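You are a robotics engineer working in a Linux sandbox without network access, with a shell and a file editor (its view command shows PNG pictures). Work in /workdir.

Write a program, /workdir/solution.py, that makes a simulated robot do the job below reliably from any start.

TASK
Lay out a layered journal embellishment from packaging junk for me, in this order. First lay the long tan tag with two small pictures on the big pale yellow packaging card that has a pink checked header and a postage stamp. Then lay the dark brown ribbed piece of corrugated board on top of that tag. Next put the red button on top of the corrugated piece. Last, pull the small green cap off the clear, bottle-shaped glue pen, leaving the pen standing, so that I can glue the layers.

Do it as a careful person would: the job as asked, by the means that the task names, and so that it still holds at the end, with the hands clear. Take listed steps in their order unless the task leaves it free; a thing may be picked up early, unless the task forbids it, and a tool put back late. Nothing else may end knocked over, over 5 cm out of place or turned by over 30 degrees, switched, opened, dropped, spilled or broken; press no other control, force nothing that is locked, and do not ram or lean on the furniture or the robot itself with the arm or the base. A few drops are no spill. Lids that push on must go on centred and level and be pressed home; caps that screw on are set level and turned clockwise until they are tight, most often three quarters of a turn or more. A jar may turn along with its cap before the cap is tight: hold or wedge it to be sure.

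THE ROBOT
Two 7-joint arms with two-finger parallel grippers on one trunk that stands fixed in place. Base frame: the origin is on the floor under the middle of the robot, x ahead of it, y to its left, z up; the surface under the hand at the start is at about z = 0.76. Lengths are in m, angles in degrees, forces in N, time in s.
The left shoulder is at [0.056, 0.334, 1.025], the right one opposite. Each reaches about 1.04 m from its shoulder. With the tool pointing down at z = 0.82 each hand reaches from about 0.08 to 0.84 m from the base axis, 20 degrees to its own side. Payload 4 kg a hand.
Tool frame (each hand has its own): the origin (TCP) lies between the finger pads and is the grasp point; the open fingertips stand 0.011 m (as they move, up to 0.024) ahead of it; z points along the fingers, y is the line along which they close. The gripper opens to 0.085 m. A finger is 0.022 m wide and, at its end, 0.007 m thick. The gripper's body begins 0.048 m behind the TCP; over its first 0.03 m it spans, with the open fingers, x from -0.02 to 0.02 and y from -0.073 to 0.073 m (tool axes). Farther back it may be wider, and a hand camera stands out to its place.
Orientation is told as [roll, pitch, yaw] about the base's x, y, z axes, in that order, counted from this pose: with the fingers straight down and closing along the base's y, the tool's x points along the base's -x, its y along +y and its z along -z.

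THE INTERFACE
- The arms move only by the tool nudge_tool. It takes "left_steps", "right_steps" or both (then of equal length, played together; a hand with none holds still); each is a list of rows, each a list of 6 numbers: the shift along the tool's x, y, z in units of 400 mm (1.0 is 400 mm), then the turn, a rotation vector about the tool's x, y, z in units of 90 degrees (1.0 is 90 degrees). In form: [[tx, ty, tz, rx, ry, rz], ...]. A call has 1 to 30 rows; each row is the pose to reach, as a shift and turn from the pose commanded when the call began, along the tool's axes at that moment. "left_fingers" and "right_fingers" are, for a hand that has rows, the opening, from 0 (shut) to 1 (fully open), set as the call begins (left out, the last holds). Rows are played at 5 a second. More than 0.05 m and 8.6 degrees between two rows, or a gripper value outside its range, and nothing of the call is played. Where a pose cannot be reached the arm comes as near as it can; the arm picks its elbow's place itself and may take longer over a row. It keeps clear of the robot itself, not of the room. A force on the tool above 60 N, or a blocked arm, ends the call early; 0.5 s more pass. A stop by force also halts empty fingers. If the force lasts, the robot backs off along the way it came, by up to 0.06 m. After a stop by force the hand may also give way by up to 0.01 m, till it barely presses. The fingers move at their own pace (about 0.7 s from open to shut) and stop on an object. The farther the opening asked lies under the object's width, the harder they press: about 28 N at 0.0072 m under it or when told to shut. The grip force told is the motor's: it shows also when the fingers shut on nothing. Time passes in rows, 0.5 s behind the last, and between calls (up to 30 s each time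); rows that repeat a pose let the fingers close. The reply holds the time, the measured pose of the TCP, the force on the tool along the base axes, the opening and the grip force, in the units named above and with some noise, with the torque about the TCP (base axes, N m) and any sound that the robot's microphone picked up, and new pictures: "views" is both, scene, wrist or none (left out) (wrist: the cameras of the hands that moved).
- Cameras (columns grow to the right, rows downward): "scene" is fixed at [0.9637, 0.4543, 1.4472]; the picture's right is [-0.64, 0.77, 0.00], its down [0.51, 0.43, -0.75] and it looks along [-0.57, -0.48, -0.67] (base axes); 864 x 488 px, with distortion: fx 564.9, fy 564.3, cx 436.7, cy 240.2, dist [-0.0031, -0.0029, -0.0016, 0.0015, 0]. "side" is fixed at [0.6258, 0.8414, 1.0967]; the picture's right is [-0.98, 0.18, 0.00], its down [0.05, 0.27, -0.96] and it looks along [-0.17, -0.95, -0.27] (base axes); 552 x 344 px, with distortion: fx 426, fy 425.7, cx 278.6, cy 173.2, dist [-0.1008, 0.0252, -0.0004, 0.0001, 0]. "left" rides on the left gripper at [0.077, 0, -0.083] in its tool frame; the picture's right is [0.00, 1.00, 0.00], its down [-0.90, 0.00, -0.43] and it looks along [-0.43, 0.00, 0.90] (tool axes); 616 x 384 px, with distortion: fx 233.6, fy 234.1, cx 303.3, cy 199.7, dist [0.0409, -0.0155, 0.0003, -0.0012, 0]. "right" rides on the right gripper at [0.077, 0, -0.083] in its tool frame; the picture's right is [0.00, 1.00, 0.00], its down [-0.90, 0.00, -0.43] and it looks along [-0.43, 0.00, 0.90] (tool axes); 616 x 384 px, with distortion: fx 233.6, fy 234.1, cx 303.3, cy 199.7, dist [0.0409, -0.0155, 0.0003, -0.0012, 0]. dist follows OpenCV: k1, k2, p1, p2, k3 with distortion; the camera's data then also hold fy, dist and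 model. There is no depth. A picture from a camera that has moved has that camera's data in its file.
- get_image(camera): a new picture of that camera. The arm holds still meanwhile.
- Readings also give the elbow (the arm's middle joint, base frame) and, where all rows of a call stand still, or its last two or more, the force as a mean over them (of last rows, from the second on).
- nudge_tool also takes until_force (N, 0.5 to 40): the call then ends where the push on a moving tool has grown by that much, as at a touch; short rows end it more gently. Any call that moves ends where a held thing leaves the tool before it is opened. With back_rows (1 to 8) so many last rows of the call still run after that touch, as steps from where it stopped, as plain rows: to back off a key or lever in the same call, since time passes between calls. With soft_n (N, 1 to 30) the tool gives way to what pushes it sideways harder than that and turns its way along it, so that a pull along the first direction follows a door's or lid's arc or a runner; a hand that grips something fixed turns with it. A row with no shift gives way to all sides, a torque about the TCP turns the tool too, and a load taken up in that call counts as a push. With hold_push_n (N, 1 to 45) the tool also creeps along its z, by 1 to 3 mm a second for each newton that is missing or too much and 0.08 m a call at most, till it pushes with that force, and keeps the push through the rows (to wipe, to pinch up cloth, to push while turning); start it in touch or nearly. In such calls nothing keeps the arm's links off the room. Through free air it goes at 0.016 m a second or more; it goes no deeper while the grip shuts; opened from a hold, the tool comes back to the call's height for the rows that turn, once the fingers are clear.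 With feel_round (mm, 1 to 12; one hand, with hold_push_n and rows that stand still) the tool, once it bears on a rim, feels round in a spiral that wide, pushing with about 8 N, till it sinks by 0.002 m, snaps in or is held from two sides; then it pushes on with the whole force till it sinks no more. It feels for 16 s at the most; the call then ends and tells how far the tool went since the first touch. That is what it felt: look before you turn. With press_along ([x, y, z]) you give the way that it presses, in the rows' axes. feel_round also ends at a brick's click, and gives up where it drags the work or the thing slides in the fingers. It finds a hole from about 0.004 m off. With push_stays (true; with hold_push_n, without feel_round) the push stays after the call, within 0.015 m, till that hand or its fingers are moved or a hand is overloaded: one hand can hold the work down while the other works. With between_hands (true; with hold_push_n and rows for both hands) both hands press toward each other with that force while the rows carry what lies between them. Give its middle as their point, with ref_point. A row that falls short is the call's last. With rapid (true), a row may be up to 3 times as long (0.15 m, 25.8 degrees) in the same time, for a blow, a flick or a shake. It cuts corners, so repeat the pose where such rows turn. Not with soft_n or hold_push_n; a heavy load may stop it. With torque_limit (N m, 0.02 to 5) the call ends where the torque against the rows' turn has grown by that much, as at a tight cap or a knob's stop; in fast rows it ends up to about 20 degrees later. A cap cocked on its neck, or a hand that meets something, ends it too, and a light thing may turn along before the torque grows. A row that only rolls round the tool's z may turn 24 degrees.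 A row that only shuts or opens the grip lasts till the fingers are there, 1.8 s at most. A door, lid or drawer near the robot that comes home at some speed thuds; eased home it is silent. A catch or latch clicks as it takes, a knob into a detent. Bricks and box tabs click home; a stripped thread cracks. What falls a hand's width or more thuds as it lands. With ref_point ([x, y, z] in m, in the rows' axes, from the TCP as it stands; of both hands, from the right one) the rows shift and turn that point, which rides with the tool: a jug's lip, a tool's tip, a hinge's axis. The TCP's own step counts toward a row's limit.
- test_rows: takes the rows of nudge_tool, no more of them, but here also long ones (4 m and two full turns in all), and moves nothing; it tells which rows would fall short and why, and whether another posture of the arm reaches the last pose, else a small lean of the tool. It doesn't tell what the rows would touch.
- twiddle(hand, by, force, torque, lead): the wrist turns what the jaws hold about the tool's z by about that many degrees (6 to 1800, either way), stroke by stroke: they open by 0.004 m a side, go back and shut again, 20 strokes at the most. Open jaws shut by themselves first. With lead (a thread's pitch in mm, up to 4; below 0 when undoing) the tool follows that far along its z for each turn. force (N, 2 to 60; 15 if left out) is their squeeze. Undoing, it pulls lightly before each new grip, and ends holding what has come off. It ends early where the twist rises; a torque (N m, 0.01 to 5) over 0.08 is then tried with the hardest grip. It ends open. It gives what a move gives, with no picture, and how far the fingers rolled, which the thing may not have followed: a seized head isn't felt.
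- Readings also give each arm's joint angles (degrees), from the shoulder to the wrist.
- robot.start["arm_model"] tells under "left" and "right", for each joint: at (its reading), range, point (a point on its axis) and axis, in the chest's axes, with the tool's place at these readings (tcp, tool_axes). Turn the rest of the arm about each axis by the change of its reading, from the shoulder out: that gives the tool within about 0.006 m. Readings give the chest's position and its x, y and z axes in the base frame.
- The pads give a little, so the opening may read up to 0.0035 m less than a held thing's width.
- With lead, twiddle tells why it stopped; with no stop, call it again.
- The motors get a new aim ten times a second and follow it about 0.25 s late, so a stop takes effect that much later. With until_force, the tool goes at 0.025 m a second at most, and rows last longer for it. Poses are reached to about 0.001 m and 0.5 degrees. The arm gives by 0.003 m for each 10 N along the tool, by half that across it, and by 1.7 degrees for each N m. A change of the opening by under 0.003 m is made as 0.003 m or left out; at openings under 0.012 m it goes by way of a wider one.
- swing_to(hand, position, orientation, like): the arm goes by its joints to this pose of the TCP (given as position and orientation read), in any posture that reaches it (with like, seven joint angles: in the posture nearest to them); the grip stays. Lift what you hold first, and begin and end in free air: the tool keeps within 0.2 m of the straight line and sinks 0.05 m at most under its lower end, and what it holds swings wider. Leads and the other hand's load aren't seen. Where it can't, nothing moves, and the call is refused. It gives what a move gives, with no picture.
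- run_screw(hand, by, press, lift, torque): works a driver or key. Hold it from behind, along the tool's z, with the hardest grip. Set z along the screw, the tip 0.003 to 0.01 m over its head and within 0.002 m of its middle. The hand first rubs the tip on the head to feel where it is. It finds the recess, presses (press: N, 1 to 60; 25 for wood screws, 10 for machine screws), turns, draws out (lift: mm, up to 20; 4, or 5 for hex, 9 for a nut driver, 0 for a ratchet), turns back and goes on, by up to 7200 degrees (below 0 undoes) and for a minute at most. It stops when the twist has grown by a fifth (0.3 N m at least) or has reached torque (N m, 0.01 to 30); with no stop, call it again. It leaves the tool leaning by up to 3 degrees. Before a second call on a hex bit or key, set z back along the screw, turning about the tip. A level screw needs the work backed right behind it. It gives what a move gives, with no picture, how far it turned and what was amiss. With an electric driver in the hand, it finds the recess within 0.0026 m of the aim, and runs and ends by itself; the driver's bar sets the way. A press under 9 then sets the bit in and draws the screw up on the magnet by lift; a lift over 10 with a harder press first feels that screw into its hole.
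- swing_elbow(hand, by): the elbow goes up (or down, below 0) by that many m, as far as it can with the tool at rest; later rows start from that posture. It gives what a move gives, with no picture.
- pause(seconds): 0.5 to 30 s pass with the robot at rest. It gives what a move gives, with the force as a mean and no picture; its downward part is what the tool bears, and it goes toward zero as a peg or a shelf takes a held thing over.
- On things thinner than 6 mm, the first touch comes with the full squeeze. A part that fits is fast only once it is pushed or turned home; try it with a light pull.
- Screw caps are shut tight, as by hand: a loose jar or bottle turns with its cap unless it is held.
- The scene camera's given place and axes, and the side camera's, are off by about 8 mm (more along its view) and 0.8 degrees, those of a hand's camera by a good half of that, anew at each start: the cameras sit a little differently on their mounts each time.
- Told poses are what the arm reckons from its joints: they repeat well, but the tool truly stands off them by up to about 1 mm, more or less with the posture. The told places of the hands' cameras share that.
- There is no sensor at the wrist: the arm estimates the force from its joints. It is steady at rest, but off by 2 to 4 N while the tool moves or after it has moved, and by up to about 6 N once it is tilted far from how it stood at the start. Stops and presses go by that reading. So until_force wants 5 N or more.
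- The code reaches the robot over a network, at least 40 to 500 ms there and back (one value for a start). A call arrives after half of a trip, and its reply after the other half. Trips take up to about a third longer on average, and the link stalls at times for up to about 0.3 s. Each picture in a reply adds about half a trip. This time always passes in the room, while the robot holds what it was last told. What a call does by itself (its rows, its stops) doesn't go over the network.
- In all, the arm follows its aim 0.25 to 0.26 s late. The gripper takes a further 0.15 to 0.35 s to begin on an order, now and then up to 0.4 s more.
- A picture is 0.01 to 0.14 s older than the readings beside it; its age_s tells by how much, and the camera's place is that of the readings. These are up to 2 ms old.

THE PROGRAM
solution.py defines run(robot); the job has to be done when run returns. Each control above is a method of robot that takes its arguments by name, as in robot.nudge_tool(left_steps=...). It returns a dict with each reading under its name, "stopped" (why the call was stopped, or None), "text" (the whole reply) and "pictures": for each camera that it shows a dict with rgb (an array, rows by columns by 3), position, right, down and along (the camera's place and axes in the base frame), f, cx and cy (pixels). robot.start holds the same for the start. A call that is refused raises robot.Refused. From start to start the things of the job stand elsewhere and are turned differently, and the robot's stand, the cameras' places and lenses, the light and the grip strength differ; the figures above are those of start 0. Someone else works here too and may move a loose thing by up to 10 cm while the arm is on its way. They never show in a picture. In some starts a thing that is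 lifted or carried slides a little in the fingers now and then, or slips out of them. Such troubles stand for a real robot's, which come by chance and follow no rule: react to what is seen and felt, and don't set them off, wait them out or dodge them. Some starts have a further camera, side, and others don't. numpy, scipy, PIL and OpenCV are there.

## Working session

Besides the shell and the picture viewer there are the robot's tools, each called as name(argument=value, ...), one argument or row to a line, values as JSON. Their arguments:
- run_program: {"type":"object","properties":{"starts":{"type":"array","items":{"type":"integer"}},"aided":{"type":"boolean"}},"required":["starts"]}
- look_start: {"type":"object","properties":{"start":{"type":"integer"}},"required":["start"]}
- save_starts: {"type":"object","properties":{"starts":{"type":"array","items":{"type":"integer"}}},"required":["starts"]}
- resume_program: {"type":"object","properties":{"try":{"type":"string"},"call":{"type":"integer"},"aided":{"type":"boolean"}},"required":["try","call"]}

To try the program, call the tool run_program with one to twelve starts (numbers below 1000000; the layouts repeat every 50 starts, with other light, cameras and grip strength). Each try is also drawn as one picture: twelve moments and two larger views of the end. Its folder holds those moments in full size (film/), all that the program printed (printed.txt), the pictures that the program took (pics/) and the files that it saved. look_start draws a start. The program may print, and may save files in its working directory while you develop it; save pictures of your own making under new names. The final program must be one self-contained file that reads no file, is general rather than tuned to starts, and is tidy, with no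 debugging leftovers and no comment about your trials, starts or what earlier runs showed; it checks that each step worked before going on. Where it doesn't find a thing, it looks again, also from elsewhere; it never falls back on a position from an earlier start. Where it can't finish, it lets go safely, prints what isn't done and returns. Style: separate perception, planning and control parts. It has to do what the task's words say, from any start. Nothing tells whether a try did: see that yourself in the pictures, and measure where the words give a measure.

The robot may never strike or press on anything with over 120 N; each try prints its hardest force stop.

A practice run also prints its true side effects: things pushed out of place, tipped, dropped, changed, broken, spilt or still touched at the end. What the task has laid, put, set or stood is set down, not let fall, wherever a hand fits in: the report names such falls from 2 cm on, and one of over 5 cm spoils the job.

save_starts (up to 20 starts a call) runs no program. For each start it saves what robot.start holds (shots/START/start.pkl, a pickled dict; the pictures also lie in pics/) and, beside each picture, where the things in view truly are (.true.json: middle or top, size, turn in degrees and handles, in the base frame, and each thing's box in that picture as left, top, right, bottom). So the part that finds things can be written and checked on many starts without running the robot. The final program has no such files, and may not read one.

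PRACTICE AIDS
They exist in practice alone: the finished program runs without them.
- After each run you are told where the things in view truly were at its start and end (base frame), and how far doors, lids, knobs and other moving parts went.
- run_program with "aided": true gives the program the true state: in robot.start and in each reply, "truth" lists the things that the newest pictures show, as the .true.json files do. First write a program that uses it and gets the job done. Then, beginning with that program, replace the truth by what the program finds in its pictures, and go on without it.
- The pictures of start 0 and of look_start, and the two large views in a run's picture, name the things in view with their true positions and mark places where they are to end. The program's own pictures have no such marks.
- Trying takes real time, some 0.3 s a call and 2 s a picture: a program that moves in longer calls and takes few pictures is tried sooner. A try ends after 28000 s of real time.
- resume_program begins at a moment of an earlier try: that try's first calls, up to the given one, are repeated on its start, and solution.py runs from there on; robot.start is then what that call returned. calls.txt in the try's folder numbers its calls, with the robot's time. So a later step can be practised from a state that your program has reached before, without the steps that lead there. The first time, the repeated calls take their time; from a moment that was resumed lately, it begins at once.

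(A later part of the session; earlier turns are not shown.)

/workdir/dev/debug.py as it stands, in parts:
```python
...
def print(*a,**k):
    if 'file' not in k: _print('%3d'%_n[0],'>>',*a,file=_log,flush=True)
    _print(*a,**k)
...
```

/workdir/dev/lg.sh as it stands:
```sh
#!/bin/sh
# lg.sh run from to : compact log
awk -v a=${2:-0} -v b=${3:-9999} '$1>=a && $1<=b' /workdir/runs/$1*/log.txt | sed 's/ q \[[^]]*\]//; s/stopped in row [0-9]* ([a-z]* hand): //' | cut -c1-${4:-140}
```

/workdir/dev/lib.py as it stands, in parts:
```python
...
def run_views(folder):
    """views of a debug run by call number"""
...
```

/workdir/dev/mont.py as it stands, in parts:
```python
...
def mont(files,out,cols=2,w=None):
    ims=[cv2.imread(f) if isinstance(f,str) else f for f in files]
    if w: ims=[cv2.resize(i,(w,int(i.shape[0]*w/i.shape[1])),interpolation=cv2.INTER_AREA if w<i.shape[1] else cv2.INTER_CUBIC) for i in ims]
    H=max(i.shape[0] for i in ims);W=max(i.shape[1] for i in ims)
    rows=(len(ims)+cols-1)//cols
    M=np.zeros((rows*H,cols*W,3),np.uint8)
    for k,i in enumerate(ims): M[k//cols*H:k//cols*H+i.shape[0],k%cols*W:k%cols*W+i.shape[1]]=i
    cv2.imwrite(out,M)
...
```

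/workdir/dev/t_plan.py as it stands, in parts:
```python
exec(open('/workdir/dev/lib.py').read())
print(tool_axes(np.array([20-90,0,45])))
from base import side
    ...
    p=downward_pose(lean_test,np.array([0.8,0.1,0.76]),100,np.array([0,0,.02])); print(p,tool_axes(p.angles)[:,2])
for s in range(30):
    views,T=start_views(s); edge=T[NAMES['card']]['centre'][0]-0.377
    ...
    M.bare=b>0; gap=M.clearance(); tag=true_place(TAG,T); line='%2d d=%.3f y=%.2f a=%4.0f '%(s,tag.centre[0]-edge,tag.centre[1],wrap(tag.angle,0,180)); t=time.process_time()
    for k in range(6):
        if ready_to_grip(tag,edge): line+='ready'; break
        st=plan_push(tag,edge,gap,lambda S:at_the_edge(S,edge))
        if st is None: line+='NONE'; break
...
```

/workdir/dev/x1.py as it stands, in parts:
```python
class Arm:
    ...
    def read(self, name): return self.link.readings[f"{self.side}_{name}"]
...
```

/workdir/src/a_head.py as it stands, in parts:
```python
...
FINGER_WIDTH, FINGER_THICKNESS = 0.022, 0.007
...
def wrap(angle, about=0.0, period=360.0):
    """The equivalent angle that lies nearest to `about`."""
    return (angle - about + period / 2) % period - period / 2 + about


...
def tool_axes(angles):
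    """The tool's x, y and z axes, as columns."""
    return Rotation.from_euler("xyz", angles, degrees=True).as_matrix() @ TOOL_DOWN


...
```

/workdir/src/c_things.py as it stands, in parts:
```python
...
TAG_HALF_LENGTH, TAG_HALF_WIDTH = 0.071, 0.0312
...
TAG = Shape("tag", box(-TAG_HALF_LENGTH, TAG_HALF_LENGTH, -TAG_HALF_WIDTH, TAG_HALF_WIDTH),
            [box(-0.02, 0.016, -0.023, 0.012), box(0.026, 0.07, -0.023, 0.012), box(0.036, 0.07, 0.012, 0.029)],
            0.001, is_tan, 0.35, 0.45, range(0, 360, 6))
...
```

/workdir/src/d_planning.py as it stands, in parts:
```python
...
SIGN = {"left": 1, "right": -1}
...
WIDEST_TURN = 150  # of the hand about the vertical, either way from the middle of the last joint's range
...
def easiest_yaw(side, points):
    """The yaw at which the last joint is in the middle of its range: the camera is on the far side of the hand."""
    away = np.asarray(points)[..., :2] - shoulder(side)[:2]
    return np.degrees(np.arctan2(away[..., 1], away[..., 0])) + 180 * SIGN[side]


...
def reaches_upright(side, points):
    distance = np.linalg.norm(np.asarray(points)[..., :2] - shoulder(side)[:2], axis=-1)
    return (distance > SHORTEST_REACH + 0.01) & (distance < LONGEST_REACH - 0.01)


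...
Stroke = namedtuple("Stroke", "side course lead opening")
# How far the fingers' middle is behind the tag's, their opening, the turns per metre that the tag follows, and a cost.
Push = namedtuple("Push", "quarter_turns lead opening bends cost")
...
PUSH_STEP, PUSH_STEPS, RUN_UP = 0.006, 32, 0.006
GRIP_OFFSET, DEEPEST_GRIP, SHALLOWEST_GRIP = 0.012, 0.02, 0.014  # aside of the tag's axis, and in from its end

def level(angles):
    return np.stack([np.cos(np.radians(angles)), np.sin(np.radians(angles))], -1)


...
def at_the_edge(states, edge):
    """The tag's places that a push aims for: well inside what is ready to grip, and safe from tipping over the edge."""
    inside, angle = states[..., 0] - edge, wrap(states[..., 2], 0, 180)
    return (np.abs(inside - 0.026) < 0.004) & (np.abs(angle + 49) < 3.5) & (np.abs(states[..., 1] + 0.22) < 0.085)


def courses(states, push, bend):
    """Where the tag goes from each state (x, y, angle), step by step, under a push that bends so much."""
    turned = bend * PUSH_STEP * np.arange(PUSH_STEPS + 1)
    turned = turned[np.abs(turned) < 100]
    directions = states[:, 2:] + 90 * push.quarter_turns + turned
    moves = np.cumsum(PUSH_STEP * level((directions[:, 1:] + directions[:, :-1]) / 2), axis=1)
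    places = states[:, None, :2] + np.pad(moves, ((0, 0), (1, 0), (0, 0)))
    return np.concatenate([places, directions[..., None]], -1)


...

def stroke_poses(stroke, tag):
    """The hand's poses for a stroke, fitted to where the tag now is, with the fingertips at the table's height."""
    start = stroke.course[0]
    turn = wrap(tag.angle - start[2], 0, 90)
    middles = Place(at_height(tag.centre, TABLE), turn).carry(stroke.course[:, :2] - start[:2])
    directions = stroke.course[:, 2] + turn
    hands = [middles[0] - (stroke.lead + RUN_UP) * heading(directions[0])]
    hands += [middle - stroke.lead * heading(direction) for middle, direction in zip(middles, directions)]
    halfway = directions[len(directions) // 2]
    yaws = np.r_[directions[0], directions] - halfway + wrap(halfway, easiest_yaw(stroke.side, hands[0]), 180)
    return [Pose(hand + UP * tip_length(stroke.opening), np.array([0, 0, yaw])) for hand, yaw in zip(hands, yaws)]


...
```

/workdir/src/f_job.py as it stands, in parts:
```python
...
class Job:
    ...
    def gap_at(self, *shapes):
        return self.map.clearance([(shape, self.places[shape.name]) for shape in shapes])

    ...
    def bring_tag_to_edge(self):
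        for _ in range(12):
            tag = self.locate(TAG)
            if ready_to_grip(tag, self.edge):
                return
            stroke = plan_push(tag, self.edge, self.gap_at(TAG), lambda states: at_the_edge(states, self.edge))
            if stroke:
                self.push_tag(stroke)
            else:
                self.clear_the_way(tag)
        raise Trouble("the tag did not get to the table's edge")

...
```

```bash
cd /workdir; dev/lg.sh 022_start5 138 164; echo; dev/lg.sh 022_start6 34 54; cat > /tmp/a.py <<'EOF'
exec(open('/workdir/dev/lib.py').read())
V=run_views('/workdir/runs/022_start6')
print([n for n in V if n<56])
mont([V[n].rgb[...,::-1] for n in (36,44,46,54) if n in V],'/tmp/m.png',2)
EOF
python3 /tmp/a.py
```

```text
139    find cap [0.786, -0.0205, 0.8664] err [0.0, -1.5, -4.6]
140 t340 set_fingers<hold_pen<pull_cap l [0.7839, -0.0166, 0.8213] [0, 70, 120] Fz 0.7 w 0.0337 25.9 
140       ~ cap of the glu [0.783, -0.021, 0.871] -116.0 2 [0.862, 0.881]
142    find cap [0.7835, -0.0217, 0.8667] err [0.5, -0.7, -4.3]
143 t343 move<pull_cap<attempt r [0.7768, -0.0316, 0.883] [0, 45, -125] Fz 0.1 w 0.0403 0.0 
144 t345 set_fingers<pull_cap<attempt r [0.7765, -0.0322, 0.8852] [0, 45, -125] Fz 2.5 w 0.0111 33.7 
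144       ~ cap of the glu [0.785, -0.018, 0.871] -115.0 1 [0.862, 0.88]
145 t348 pull_cap<attempt<run r [0.7771, -0.0319, 0.917] [0, 45, -125] Fz -0.5 w 0.0111 33.0 
145       ~ cap of the glu [0.786, -0.018, 0.903] -115.0 1 [0.893, 0.912]
146 >> Done: pulling the cap off the glue pen.
147 t351 move<put_cap_down<attempt r [0.5964, -0.0359, 0.8242] [0, 45, -125] Fz 0.2 w 0.0037 0.1 the held thing left the tool; the commanded
147       ~ cap of the glu [0.719, -0.045, 0.766] 109.0 98 [0.755, 0.776]
147 >> Trouble: the right hand fell short: the held thing left the tool; the commanded pose is now the measured one.
148 t353 recover<attempt<run r [0.5761, -0.0653, 0.8594] [0, 45, -125] Fz -1.2 w 0.0037 0.0 
148       ~ cap of the glu [0.718, -0.04, 0.765] 108.0 95 [0.756, 0.775]
149 t355 park<recover<attempt r [0.5, -0.0647, 0.9696] [0, 45, -125] Fz 1.0 w 0.0037 0.1 
150 t359 swing<park<recover r [0.4003, -0.4407, 1.0] [0, 0, -120] Fz -0.2 w 0.0037 0.1 
151 t361 recover<attempt<run l [0.784, -0.0165, 0.8211] [0, 70, 120] Fz -0.7 w 0.0337 25.4 the force on the tool changed by as much as was a
152 t362 set_fingers<recover<attempt l [0.784, -0.0164, 0.8211] [0, 70, 120] Fz -1.3 w 0.0488 0.1 
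153 t364 recover<attempt<run l [0.7601, 0.0235, 0.8384] [-1, 70, 120] Fz 1.0 w 0.0488 0.1 
154 t367 park<recover<attempt l [0.5005, 0.0252, 0.9705] [-1, 70, 120] Fz -0.7 w 0.0488 0.1 
155 t377 swing<park<recover l [0.3995, 0.44, 0.9997] [0, 0, 120] Fz -1.3 w 0.0488 0.1 
156 t379 move<put_cap_down<attempt r [0.4004, -0.4409, 1.0701] [0, 0, -120] Fz -0.8 w 0.0296 0.0 
156 >> Done: setting the cap down.
157 t381 swing<park<free_arm r [0.4003, -0.4401, 0.9995] [0, 0, -120] Fz 2.2 w 0.0296 0.1 
158 t385 move<travel<look_over l [0.6824, 0.1108, 0.9179] [0, 0, 160] Fz -1.4 w 0.0847 0.0 
159    find card 0.14 [0.723, 0.095, 0.76] 5 err [4.3, -0.3] 0.4
160    find tag 0.04 [0.712, 0.093, 0.762] 8 err [-2.9, 2.7] -0.7
161    find corrugated piece 0.04 [0.71, 0.093, 0.763] 8 err [-1.5, 0.9] -0.1
162    find red button 0.04 [0.712, 0.093, 0.766] -0 err [3.8, -0.4] 0.0
163 t391 park<finish<attempt l [0.4995, 0.1102, 0.9696] [0, 0, 160] Fz -0.6 w 0.0847 0.1 
164 t396 swing<park<finish l [0.4, 0.4406, 0.9997] [0, 0, 120] Fz -0.6 w 0.0847 0.1 
164 >> Done: checking the layers and clearing the hands.

 34    find tag 0.14 [0.442, 0.046, 0.76] 60 err [0.4, 0.4] -0.7
 34    plan ('right', 0.04, [[0.442, 0.046, 239.765], [0.426, -0.11, 288.365]])
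 35 t123 move<travel<hover r [0.4867, 0.1227, 0.8137] [0, 0, -120] Fz 1.1 w 0.0853 0.1 
 36    find tag 0.04 [0.443, 0.047, 0.76] 60 err [1.6, 0.0] -0.7
 37 t126 set_fingers<hover<push_tag r [0.4867, 0.1227, 0.8124] [0, 0, -120] Fz 0.8 w 0.04 0.0 
 38 t127 move<touch_down<push_tag r [0.4872, 0.1232, 0.7912] [0, 0, -120] Fz 0.4 w 0.04 0.1 
 39 t129 touch_down<push_tag<bring_tag_to_edge r [0.4877, 0.1229, 0.7823] [0, 0, -120] Fz 2.2 w 0.04 0.5 the force on the tool changed by as
 40 t134 push_tag<bring_tag_to_edge<lay_tag r [0.411, 0.0204, 0.7822] [0, 0, -86] Fz 4.3 w 0.04 1.0 
 40       ~ finished kraft [0.402, -0.056, 0.761] 72.0 0 [0.76, 0.763]
 41 t136 push_tag<bring_tag_to_edge<lay_tag r [0.4017, -0.0316, 0.7822] [0, 0, -71] Fz 5.5 w 0.0403 0.6 
 41       ~ finished kraft [0.395, -0.105, 0.761] 68.0 0 [0.76, 0.763]
 42 t138 move<push_tag<bring_tag_to_edge r [0.4019, -0.0333, 0.8104] [0, 0, -71] Fz -0.8 w 0.04 0.0 
 43 t141 move<travel<look_over r [0.3895, -0.1322, 0.9174] [0, 0, -149] Fz 0.1 w 0.0847 0.1 
 44    find tag 0.14 [0.395, -0.11, 0.76] 69 err [-0.7, 0.0] 0.1
 44    plan ('right', 0.04, [[0.395, -0.11, 248.57], [0.395, -0.251, 291.77]])
 45 t145 move<travel<hover r [0.4257, -0.0274, 0.8118] [0, 0, -111] Fz 0.6 w 0.0847 0.1 
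 46    find tag 0.04 [0.395, -0.11, 0.76] 68 err [-0.3, 0.1] -0.1
 47 t148 set_fingers<hover<push_tag r [0.4256, -0.0281, 0.8118] [0, 0, -111] Fz 0.4 w 0.04 0.1 
 48 t149 move<touch_down<push_tag r [0.4272, -0.0274, 0.7904] [0, 0, -111] Fz 1.5 w 0.04 0.0 
 49 t151 touch_down<push_tag<bring_tag_to_edge r [0.4271, -0.0281, 0.7826] [0, 0, -111] Fz 2.2 w 0.04 0.1 the force on the tool changed by a
 50 t156 push_tag<bring_tag_to_edge<lay_tag r [0.3674, -0.1408, 0.7822] [0, 0, -78] Fz 5.7 w 0.04 0.6 
 50       ~ finished kraft [0.364, -0.216, 0.761] 74.0 0 [0.76, 0.763]
 51 t158 push_tag<bring_tag_to_edge<lay_tag r [0.3647, -0.1743, 0.7823] [0, 0, -68] Fz 6.2 w 0.04 0.9 
 51       ~ finished kraft [0.362, -0.247, 0.761] 71.0 0 [0.76, 0.763]
 52 t159 move<push_tag<bring_tag_to_edge r [0.3649, -0.1745, 0.8112] [0, 0, -68] Fz -0.3 w 0.04 0.1 
 53 t163 move<travel<look_over r [0.3527, -0.2605, 0.9171] [0, 0, -166] Fz 0.2 w 0.0853 0.1 
 54    find tag 0.14 [0.362, -0.251, 0.76] 72 err [0.1, -0.4] 0.2
 54    plan None
 54 >> Trouble: no way was found to slide the tag.
[4, 6, 8, 10, 14, 16, 18, 20, 22, 24, 26, 28, 32, 34, 36, 44, 46, 54]
```

View /tmp/m.png

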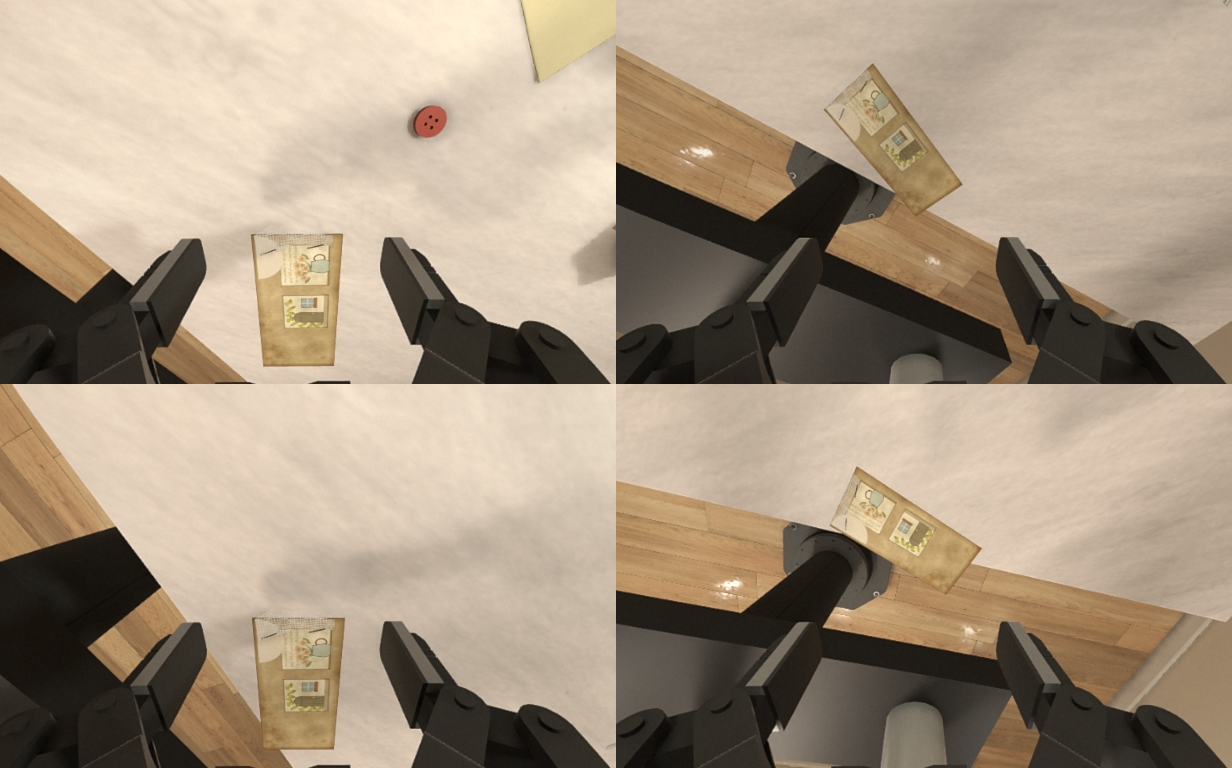

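```bash
cd /workdir; python3 - <<'EOF'
s=open('src/d_planning.py').read()
old=s[s.index("# How far the fingers' middle is behind"):s.index("GRIP_OFFSET, DEEPEST_GRIP")]
new='''# The side pushed, how far the fingers' middle is behind the tag's, their opening, the turn per metre and the most steps.
Push = namedtuple("Push", "quarter_turns lead opening bend steps")

PUSHES = [Push(turns, TAG_HALF_WIDTH + FINGER_WIDTH / 2, 0.066, bend, steps)
          for turns in (1, 3) for bend, steps in ((0, 30), (-380, 30), (380, 30), (-750, 20), (750, 20))]
PUSHES += [Push(turns, TAG_HALF_LENGTH + FINGER_WIDTH / 2, 0.044, 0, 16) for turns in (0, 2)]
PUSH_STEP, RUN_UP = 0.006, 0.006
'''
s=s.replace(old,new)
old=s[s.index("def courses("):s.index("def stroke_poses(")]
new='''def courses(states, push):
    """Where the tag goes from each state (x, y, angle) under this push, step by step."""
    directions = states[:, 2:] + 90 * push.quarter_turns + push.bend * PUSH_STEP * np.arange(push.steps + 1)
    moves = np.cumsum(PUSH_STEP * level((directions[:, 1:] + directions[:, :-1]) / 2), axis=1)
    places = states[:, None, :2] + np.pad(moves, ((0, 0), (1, 0), (0, 0)))
    return np.concatenate([places, directions[..., None]], -1)


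def tag_gap(course, push, gap_at):
    """The tag's distance from other things all along courses."""
    along, across = (level(course[..., 2] - 90 * push.quarter_turns + turn) for turn in (0, 90))
    spots = [(x, y) for x in np.linspace(-1, 1, 7) for y in (-1, 1)] + [(x, y) for x in (-1, 1) for y in (-0.33, 0.33)]
    return np.minimum.reduce([gap_at(course[..., :2] + x * TAG_HALF_LENGTH * along + y * TAG_HALF_WIDTH * across)
                              for x, y in spots])


def possible_steps(course, push, edge, gap_at, care):
    """For each hand, a mask of the steps through which it can follow the courses."""
    ahead, aside = level(course[..., 2]), level(course[..., 2] + 90) * (push.opening + FINGER_THICKNESS) / 2
    hand, gap = course[..., :2] - push.lead * ahead, tag_gap(course, push, gap_at)
    free = gap > np.minimum(care.margin, gap[:, :1] - 0.002)
    free &= course[..., 0] > np.minimum(edge + 0.021, course[:, :1, 0] - 1e-4)
    for back in (0, RUN_UP + 0.008):
        fingers = np.array([hand + aside, hand - aside]) - back * ahead
        outer, inner = fingers[..., 0].min(axis=0) - edge, fingers[..., 0].max(axis=0) - edge
        free &= gap_at(fingers).min(axis=0) > care.margin / 2 + 0.008
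        free &= (outer > care.outermost) & (inner > 0.004) & (inner < care.innermost)
    for side in ("right", "left"):
        easiest = easiest_yaw(side, hand)
        middle = course[:, push.steps // 3, 2:]
        yaw = course[..., 2] - middle + wrap(middle, easiest[:, :1], 180)
        able = free & reaches_upright(side, hand) & (np.abs(yaw - easiest) < WIDEST_TURN)
        yield side, np.logical_and.accumulate(able & (SIGN[side] * hand[..., 1] > -0.16), axis=1)


def search_strokes(tag, edge, gap_at, care):
    """The first of the fewest strokes that bring the tag to the edge past the other things; or None."""
    states, costs, firsts = np.array([[*tag.centre[:2], tag.angle]]), np.zeros(1), None
    strokes, visited = [], np.zeros(0, int)
    for _ in range(5):
        reached = []
        for push in PUSHES:
            course = courses(states, push)
            taken = np.zeros(course.shape[:2], bool)
            taken[:, 0] = True
            for side, able in possible_steps(course, push, edge, gap_at, care):
                rows, steps = np.nonzero(able & ~taken)
                taken |= able
                first = len(strokes) + np.arange(len(steps)) if firsts is None else firsts[rows]
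                if firsts is None:
                    strokes += [Stroke(side, course[0, :step + 1], push.lead, push.opening) for step in steps]
                cost = costs[rows] + 3 * push.lead + 0.2 * (side == "left") + steps * PUSH_STEP * (2 + abs(push.bend) / 300)
                reached.append((course[rows, steps] - (0, 0, 90 * push.quarter_turns), cost, first))
        states, costs, firsts = (np.concatenate(part) for part in zip(*reached))
        done = at_the_edge(states, edge)
        if done.any():
            return strokes[firsts[done][np.argmin(costs[done])]]
        order = np.argsort(costs)
        order = order[states[order, 0] > min(edge + 0.035, tag.centre[0])]
        cells = (np.round(states[order] % (9, 9, 180) / (0.012, 0.02, 8)) @ (100000, 100, 1)).astype(int)
        cells, unique = np.unique(cells, return_index=True)
        keep = order[unique[~np.isin(cells, visited)]]
        states, costs, firsts, visited = states[keep], costs[keep], firsts[keep], np.union1d(visited, cells)
    return None


def plan_push(tag, edge, gap_at):
    """The next stroke on the tag's way to the edge, with as much room as there is to be had; or None."""
    strokes = (search_strokes(tag, edge, gap_at, care) for care in CARES)
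    return next((stroke for stroke in strokes if stroke), None)


'''
s=s.replace(old,new)
s=s.replace('''PUSH_STEP, RUN_UP = 0.006, 0.006
''','''# The room kept round the tag, and how far in from the table's edge the fingers stay.
Care = namedtuple("Care", "margin outermost innermost")
CARES = [Care(0.018, 0.008, 0.255), Care(0.008, 0.0, 0.255), Care(0.008, -1.0, 1.0)]
PUSH_STEP, RUN_UP = 0.006, 0.006
''')
open('src/d_planning.py','w').write(s)
s=open('src/f_job.py').read()
s=s.replace("plan_push(tag, self.edge, self.gap_at(TAG), lambda states: at_the_edge(states, self.edge))","plan_push(tag, self.edge, self.gap_at(TAG))")
open('src/f_job.py','w').write(s)
s=open('dev/t_plan.py').read()
s=s.replace("plan_push(tag,edge,gap,lambda S:at_the_edge(S,edge))","plan_push(tag,edge,gap)").replace("range(6)","range(9)")
s=s[:s.index("print(tool_axes(np.array([20")]+s[s.index("for s in range(30)"):]
open('dev/t_plan.py','w').write(s)
EOF
timeout 550 python3 dev/t_plan.py 2>&1 | tail -32
```

```text
 0 d=0.079 y=-0.17 a= -25 [r L h-114 30mm -22°] [r L h-137 48mm +0°] ready 0.2s
 1 d=0.187 y=-0.18 a= -31 [r L h-120 126mm -47°] [r L h-168 72mm +27°] ready 0.2s
 2 d=0.059 y=-0.16 a= -14 [r L h-103 36mm -27°] [r L h-130 18mm -6°] ready 0.2s
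 3 d=0.163 y=-0.30 a=  62 [r L h152 114mm +43°] [r L h-164 30mm +22°] ready 0.3s
 4 d=0.072 y=-0.16 a=  13 [r L h-76 84mm -63°] [r L h-139 24mm +0°] ready 0.2s
 5 d=0.068 y=-0.23 a=  36 [r L h126 36mm -27°] [r L h-80 78mm -58°] ready 0.2s
 6 d=0.092 y=0.04 a=  59 [r L h-30 90mm -67°] [r L h-98 54mm -40°] [r L h-138 102mm +0°] ready 3.3s
 7 d=0.132 y=-0.20 a=  55 [r L h-34 30mm +22°] [r L h167 144mm +54°] ready 0.2s
 8 d=0.211 y=-0.16 a=  73 [r L h163 48mm +0°] [r L h163 144mm +54°] ready 0.7s
 9 d=0.082 y=-0.27 a=  88 [r L h178 60mm +45°] ready 0.0s
10 d=0.105 y=-0.20 a= -34 [r L h-123 36mm -13°] [r L h-137 72mm +0°] ready 0.2s
11 d=0.186 y=-0.14 a= -46 [r L h-135 174mm +0°] [r L h-135 48mm +0°] ready 0.2s
12 d=0.089 y=-0.21 a=  21 [r L h111 30mm -22°] [r L h-91 132mm -50°] ready 0.2s
13 d=0.071 y=-0.23 a= -44 [r L h-133 6mm -4°] [r L h-138 54mm +0°] ready 0.1s
14 d=0.148 y=-0.24 a=  69 [r L h159 90mm +34°] [r L h-166 36mm +27°] ready 0.1s
15 d=0.127 y=-0.12 a=  52 [r L h-37 36mm +27°] [r L h169 144mm +54°] ready 0.1s
16 d=0.129 y=-0.13 a=  84 [r S h-95 84mm +0°] [r L h174 24mm +18°] [r L h-167 78mm +29°] ready 1.5s
17 d=0.036 y=-0.35 a= -76 [r S h-75 66mm +0°] [r S h-75 48mm +0°] [r L h14 162mm +61°] [r L h75 156mm +59°] [r L h135 114mm +85°] ready 9.0s
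18 d=0.064 y=-0.12 a=  28 [r L h118 18mm -6°] [r L h111 30mm -22°] [r L h-91 66mm -49°] ready 1.9s
19 d=0.133 y=-0.29 a=  74 [r L h164 72mm +27°] [r L h-168 36mm +27°] ready 0.2s
20 d=0.084 y=-0.30 a=  51 [r L h141 84mm -63°] [r L h-101 54mm -40°] ready 0.3s
21 d=0.115 y=0.01 a=   6 [r L h-83 144mm -54°] [r L h-138 48mm +0°] ready 0.2s
22 d=0.111 y=-0.22 a=  -1 [r S h179 54mm +0°] [r L h-90 66mm -49°] ready 0.3s
23 d=0.220 y=-0.04 a=  78 [r L h-11 6mm +0°] [r L h168 66mm +49°] [r L h-142 174mm +0°] ready 1.1s
24 d=0.055 y=-0.07 a=  -4 [r L h-93 24mm -9°] [r L h-102 48mm -36°] ready 0.2s
25 d=0.063 y=-0.36 a= -15 [r L h75 42mm -31°] [r S h133 84mm +0°] ready 0.2s
26 d=0.060 y=-0.26 a= -47 [r L h-136 42mm +0°] ready 0.0s
27 d=0.184 y=-0.40 a=  14 [r L h104 30mm +0°] [r L h104 102mm +38°] [r L h143 102mm +76°] ready 3.4s
28 d=0.211 y=-0.13 a= -47 [r S h133 78mm +0°] [r L h-136 180mm +0°] ready 0.6s
29 d=0.160 y=-0.29 a= -48 [r S h132 78mm +0°] [r L h-137 108mm +0°] ready 0.3s
```

```bash
cd /workdir && wc -l src/*.py dev/*.sh dev/*.py && cat dev/build.sh && cat src/a_head.py src/b_camera.py
```

```text
    70 src/a_head.py
   156 src/b_camera.py
   245 src/c_things.py
   280 src/d_planning.py
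   137 src/e_control.py
   368 src/f_job.py
     2 dev/build.sh
     3 dev/lg.sh
     3 dev/sum.sh
    65 dev/base.py
    20 dev/cam.py
    64 dev/debug.py
    24 dev/e1.py
    30 dev/e10.py
    31 dev/e2.py
    37 dev/e3.py
    26 dev/e4.py
    28 dev/e5.py
    30 dev/e6.py
    35 dev/e7.py
    28 dev/e8.py
    37 dev/e9.py
    34 dev/kin.py
    45 dev/lib.py
    11 dev/mont.py
    22 dev/push.py
    20 dev/t_cal.py
    21 dev/t_cal2.py
    22 dev/t_cal3.py
    31 dev/t_col.py
    14 dev/t_exp.py
    17 dev/t_find.py
    16 dev/t_plan.py
    18 dev/t_zoom.py
    41 dev/x1.py
  2031 total
#!/bin/sh
cd /workdir; cat src/[a-z]_*.py > solution.py; [ "$1" = debug ] && cat dev/debug.py >> solution.py; python3 -m py_compile solution.py && wc -l solution.py
"""Lays a tag on a card, a piece of corrugated board on the tag and a button on the piece, then uncaps the glue pen.

Lengths are in metres, angles in degrees and forces in newtons; places are in the robot's base frame.
The parts are: geometry, perception (pictures to things), planning (things to poses), control (poses to motion)
and the job itself.
"""
from collections import namedtuple
from functools import cached_property
from itertools import combinations, product

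import cv2
import numpy as np
from scipy.optimize import least_squares
from scipy.spatial.transform import Rotation

# ======================================================================================================================
# Geometry
# ======================================================================================================================

TABLE = 0.7603
UP = np.array([0.0, 0.0, 1.0])
TOOL_DOWN = np.diag([-1.0, 1.0, -1.0])
FULL_OPENING = 0.085
FINGER_WIDTH, FINGER_THICKNESS = 0.022, 0.007
CAMERA_ON_TOOL = np.array([0.077, 0.0, -0.083])

Pose = namedtuple("Pose", "position angles")  # of the TCP; angles are roll, pitch and yaw


class Trouble(Exception):
    """A step cannot be carried on."""


def heading(angle):
    """The level unit vector at this angle from the base's x axis."""
    return np.array([np.cos(np.radians(angle)), np.sin(np.radians(angle)), 0.0])


def bearing(vector):
    return float(np.degrees(np.arctan2(vector[1], vector[0])))


def wrap(angle, about=0.0, period=360.0):
    """The equivalent angle that lies nearest to `about`."""
    return (angle - about + period / 2) % period - period / 2 + about


def at_height(point, z):
    return np.array([point[0], point[1], z])


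def level_distance(a, b):
    return float(np.hypot(a[0] - b[0], a[1] - b[1]))


def tool_axes(angles):
    """The tool's x, y and z axes, as columns."""
    return Rotation.from_euler("xyz", angles, degrees=True).as_matrix() @ TOOL_DOWN


def shifted(pose, shift):
    return Pose(pose.position + shift, pose.angles)


def tip_length(opening):
    """How far the fingertips stand ahead of the TCP."""
    return float(np.interp(opening, [0.0, 0.0205, 0.0355, 0.0505, 0.0655, 0.0752, 0.0853],
                           [0.0241, 0.0240, 0.0229, 0.0209, 0.0175, 0.0146, 0.0108]))


# ======================================================================================================================
# Perception: cameras
# ======================================================================================================================

class View:
    """A picture of a hand's camera. `mount` corrects the camera's told place: a shift and a turn in its own axes."""

    def __init__(self, picture, hand, opening, mount):
        self.picture, self.hand, self.opening = picture, hand, opening
        self.rgb = np.asarray(picture["rgb"], np.uint8)
        told = np.array([picture["right"], picture["down"], picture["along"]], float).T
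        self.axes = told @ Rotation.from_rotvec(mount[3:], degrees=True).as_matrix()
        self.position = np.asarray(picture["position"], float) + told @ mount[:3]
        self.matrix = np.array([[picture["f"], 0, picture["cx"]],
                                [0, picture.get("fy", picture["f"]), picture["cy"]], [0, 0, 1.0]])
        self.distortion = np.asarray(picture.get("dist", np.zeros(5)), float)

    def remounted(self, mount):
        return View(self.picture, self.hand, self.opening, mount)

    def pixels(self, points):
        """Where these points show; those outside the lens's field get a place outside the picture."""
        local = (np.asarray(points) - self.position) @ self.axes
        x, y = (np.clip(local[..., k] / np.maximum(local[..., 2], 1e-6), -5, 5) for k in (0, 1))
        k1, k2, p1, p2, k3 = self.distortion
        r2 = np.minimum(x * x + y * y, 3.0)
        radial = 1 + r2 * (k1 + r2 * (k2 + r2 * k3))
        bent = np.stack([x * radial + 2 * p1 * x * y + p2 * (r2 + 2 * x * x),
                         y * radial + p1 * (r2 + 2 * y * y) + 2 * p2 * x * y], -1)
        return bent * np.diag(self.matrix)[:2] + self.matrix[:2, 2]

    def rays(self, pixels):
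        flat = cv2.undistortPoints(np.asarray(pixels, float).reshape(-1, 1, 2), self.matrix, self.distortion)[:, 0]
        rays = np.c_[flat, np.ones(len(flat))] @ self.axes.T
        return rays / np.linalg.norm(rays, axis=1, keepdims=True)

    def on_plane(self, pixels, z):
        rays = self.rays(pixels)
        return self.position + rays * ((z - self.position[2]) / rays[:, 2:])

    @cached_property
    def unhidden(self):
        """The pixels that the hand's own fingers leave free."""
        free = np.zeros(self.rgb.shape[:2], np.uint8)
        free[3:-3, 3:-3] = 1
        inner, tip = self.opening / 2 - 0.002, tip_length(self.opening) + 0.002
        finger = [(0.013, inner, tip), (0.013, inner + 0.013, tip), (0.013, inner, -0.035), (0.016, inner + 0.024, -0.03)]
        links = [(0.02, inner + 0.002, -0.025), (0.02, inner + 0.032, -0.025), (0.02, 0.012, -0.055), (0.02, 0.076, -0.055)]
        for solid, side in product((finger, links), (-1, 1)):
            corners = np.array([(face * x, side * y, z) for x, y, z in solid for face in (-1, 1)])
            outline = self.pixels(self.hand.position + corners @ tool_axes(self.hand.angles).T)
            cv2.fillConvexPoly(free, cv2.convexHull(np.int32(outline)), 0)
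        return free

    @cached_property
    def table_tone(self):
        """Redness, yellowness and brightness of the pale table top in this picture's light."""
        pixels = np.argwhere(self.unhidden)[::7, ::-1]
        rgb = cv2.blur(self.rgb, (3, 3))[pixels[:, 1], pixels[:, 0]]
        tone, (x, y, _) = tones(rgb), self.on_plane(pixels, TABLE).T
        pale = (np.abs(tone[:, 0] - 0.09) < 0.12) & (np.abs(tone[:, 1] - 0.08) < 0.1) & (tone[:, 2] > 4.3)
        on_table = pale & (self.rays(pixels)[:, 2] < 0) & (0.4 < x) & (x < 1.0) & (np.abs(y) < 0.7)
        pale = on_table if on_table.sum() > 400 else pale
        for chosen in (pale & (rgb.max(axis=1) < 250), pale):
            if chosen.sum() > 200:
                return np.array([*np.median(tone[chosen, :2], axis=0), np.median(tone[pale, 2])])
        return np.median(tone, axis=0)


def tones(rgb):
    """Redness, yellowness and brightness on a log scale, on which a change of light only adds a constant."""
    red, green, blue = np.moveaxis(np.log(np.asarray(rgb, np.float32) + 4), -1, 0)
    return np.stack([red - green, green - blue, green], -1)


class Plan:
    """A view redrawn from straight above, for things that lie at height z. Rows run along x, columns along y."""

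    def __init__(self, view, centre, reach, z=TABLE, cell=0.001):
        self.view, self.z, self.cell = view, z, cell
        self.origin = np.asarray(centre[:2], float) - reach
        size = np.int32(np.round(2 * np.broadcast_to(reach, 2) / cell)) + 1
        self.points = self.places(np.stack(np.meshgrid(np.arange(size[1]), np.arange(size[0])), -1))
        source = view.pixels(self.points).astype(np.float32)
        self.rgb = cv2.remap(cv2.GaussianBlur(view.rgb, (0, 0), 0.7), source, None, cv2.INTER_LINEAR)
        self.seen = cv2.remap(view.unhidden, source, None, cv2.INTER_NEAREST) > 0

    def places(self, cells):
        """The points of cells given as (column, row)."""
        flat = self.origin + np.asarray(cells, float)[..., ::-1] * self.cell
        return np.concatenate([flat, np.full(flat.shape[:-1] + (1,), self.z)], -1)

    def sample(self, layer, points):
        """A layer's values at a table of points; zero outside the plan."""
        cells = ((points[..., :2] - self.origin) / self.cell)[..., ::-1]
        return cv2.remap(layer.astype(np.float32), cells.astype(np.float32), None, cv2.INTER_LINEAR)

    @cached_property
    def colour(self):
        """How much redder, yellower and darker each cell is than the table would be there, shadows allowed for."""
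        red, yellow, light = np.moveaxis(tones(self.rgb) - self.view.table_tone, -1, 0).astype(np.float32)
        red = np.where(self.rgb[..., 0] > 251, np.maximum(red, 0), red)
        yellow = np.where(self.rgb[..., 1] > 251, np.maximum(yellow + 0.04, 0), yellow)
        ground = np.float32(self.seen & (np.abs(red) < 0.045) & (np.abs(yellow - 0.09) < 0.14) & (light > -0.6))
        spread = 0.015 / self.cell
        lit = cv2.GaussianBlur(ground * (light - 0.45 * yellow), (0, 0), spread)
        return red, yellow, lit / (cv2.GaussianBlur(ground, (0, 0), spread) + 0.002) - light


def grain(plan):
    """The fine pattern of a plan, freed of shading and contrast."""
    grey = cv2.GaussianBlur(np.log(plan.rgb.mean(axis=2) + 8), (0, 0), 1.0)
    fine = grey - cv2.GaussianBlur(grey, (0, 0), 6)
    spread = np.sqrt(cv2.GaussianBlur(fine * fine, (0, 0), 8)) + 0.01
    return np.clip(128 + 50 * fine / spread, 0, 255).astype(np.uint8)


def shared_spots(first, second):
    """The pixels of two plans' views that show the same spots."""
    both = cv2.erode(np.uint8(first.seen & second.seen), np.ones((51, 51), np.uint8))
    a, b = grain(first), grain(second)
    spots = cv2.goodFeaturesToTrack(a, 300, 0.03, 10, mask=both, blockSize=11)
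    if spots is None:
        return [], []
    there, found, _ = cv2.calcOpticalFlowPyrLK(a, b, spots, None, winSize=(31, 31), maxLevel=2)
    back, _, _ = cv2.calcOpticalFlowPyrLK(b, a, there, None, winSize=(31, 31), maxLevel=2)
    good = (found[:, 0] > 0) & (np.linalg.norm(back - spots, axis=2)[:, 0] < 0.3)
    good &= np.linalg.norm(there - spots, axis=2)[:, 0] < 30
    return first.view.pixels(first.places(spots[good, 0])), second.view.pixels(second.places(there[good, 0]))


def fit_mount(views, centre):
    """The camera's offset from its told place that makes these views of the table agree, and how many spots do."""
    usual = np.array([0.004] * 3 + [0.5] * 3)

    def gaps(trial):
        return np.concatenate([a.remounted(trial).on_plane(p, TABLE) - b.remounted(trial).on_plane(q, TABLE)
                               for a, b, p, q in pairs])[:, :2]

    def cost(scaled, tolerance):
        errors = gaps(scaled * usual) / tolerance
        squares = np.sum(errors ** 2, axis=1, keepdims=True) + 1e-9
        return np.r_[(errors * np.sqrt(np.log1p(squares) / squares)).ravel(), 2 * scaled]

    mount = np.zeros(6)
    for tolerances in ((0.003, 0.001), (0.001,), (0.0005,)):
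        plans = [Plan(view.remounted(mount), centre, 0.22) for view in views]
        pairs = [(a.view, b.view, *shared_spots(a, b)) for a, b in combinations(plans, 2)]
        pairs = [pair for pair in pairs if len(pair[2])]
        if not pairs:
            return mount, 0
        for tolerance in tolerances:
            mount = least_squares(cost, mount / usual, args=(tolerance,), xtol=1e-3).x * usual
    return mount, int(np.sum(np.linalg.norm(gaps(mount), axis=1) < 0.001))
```

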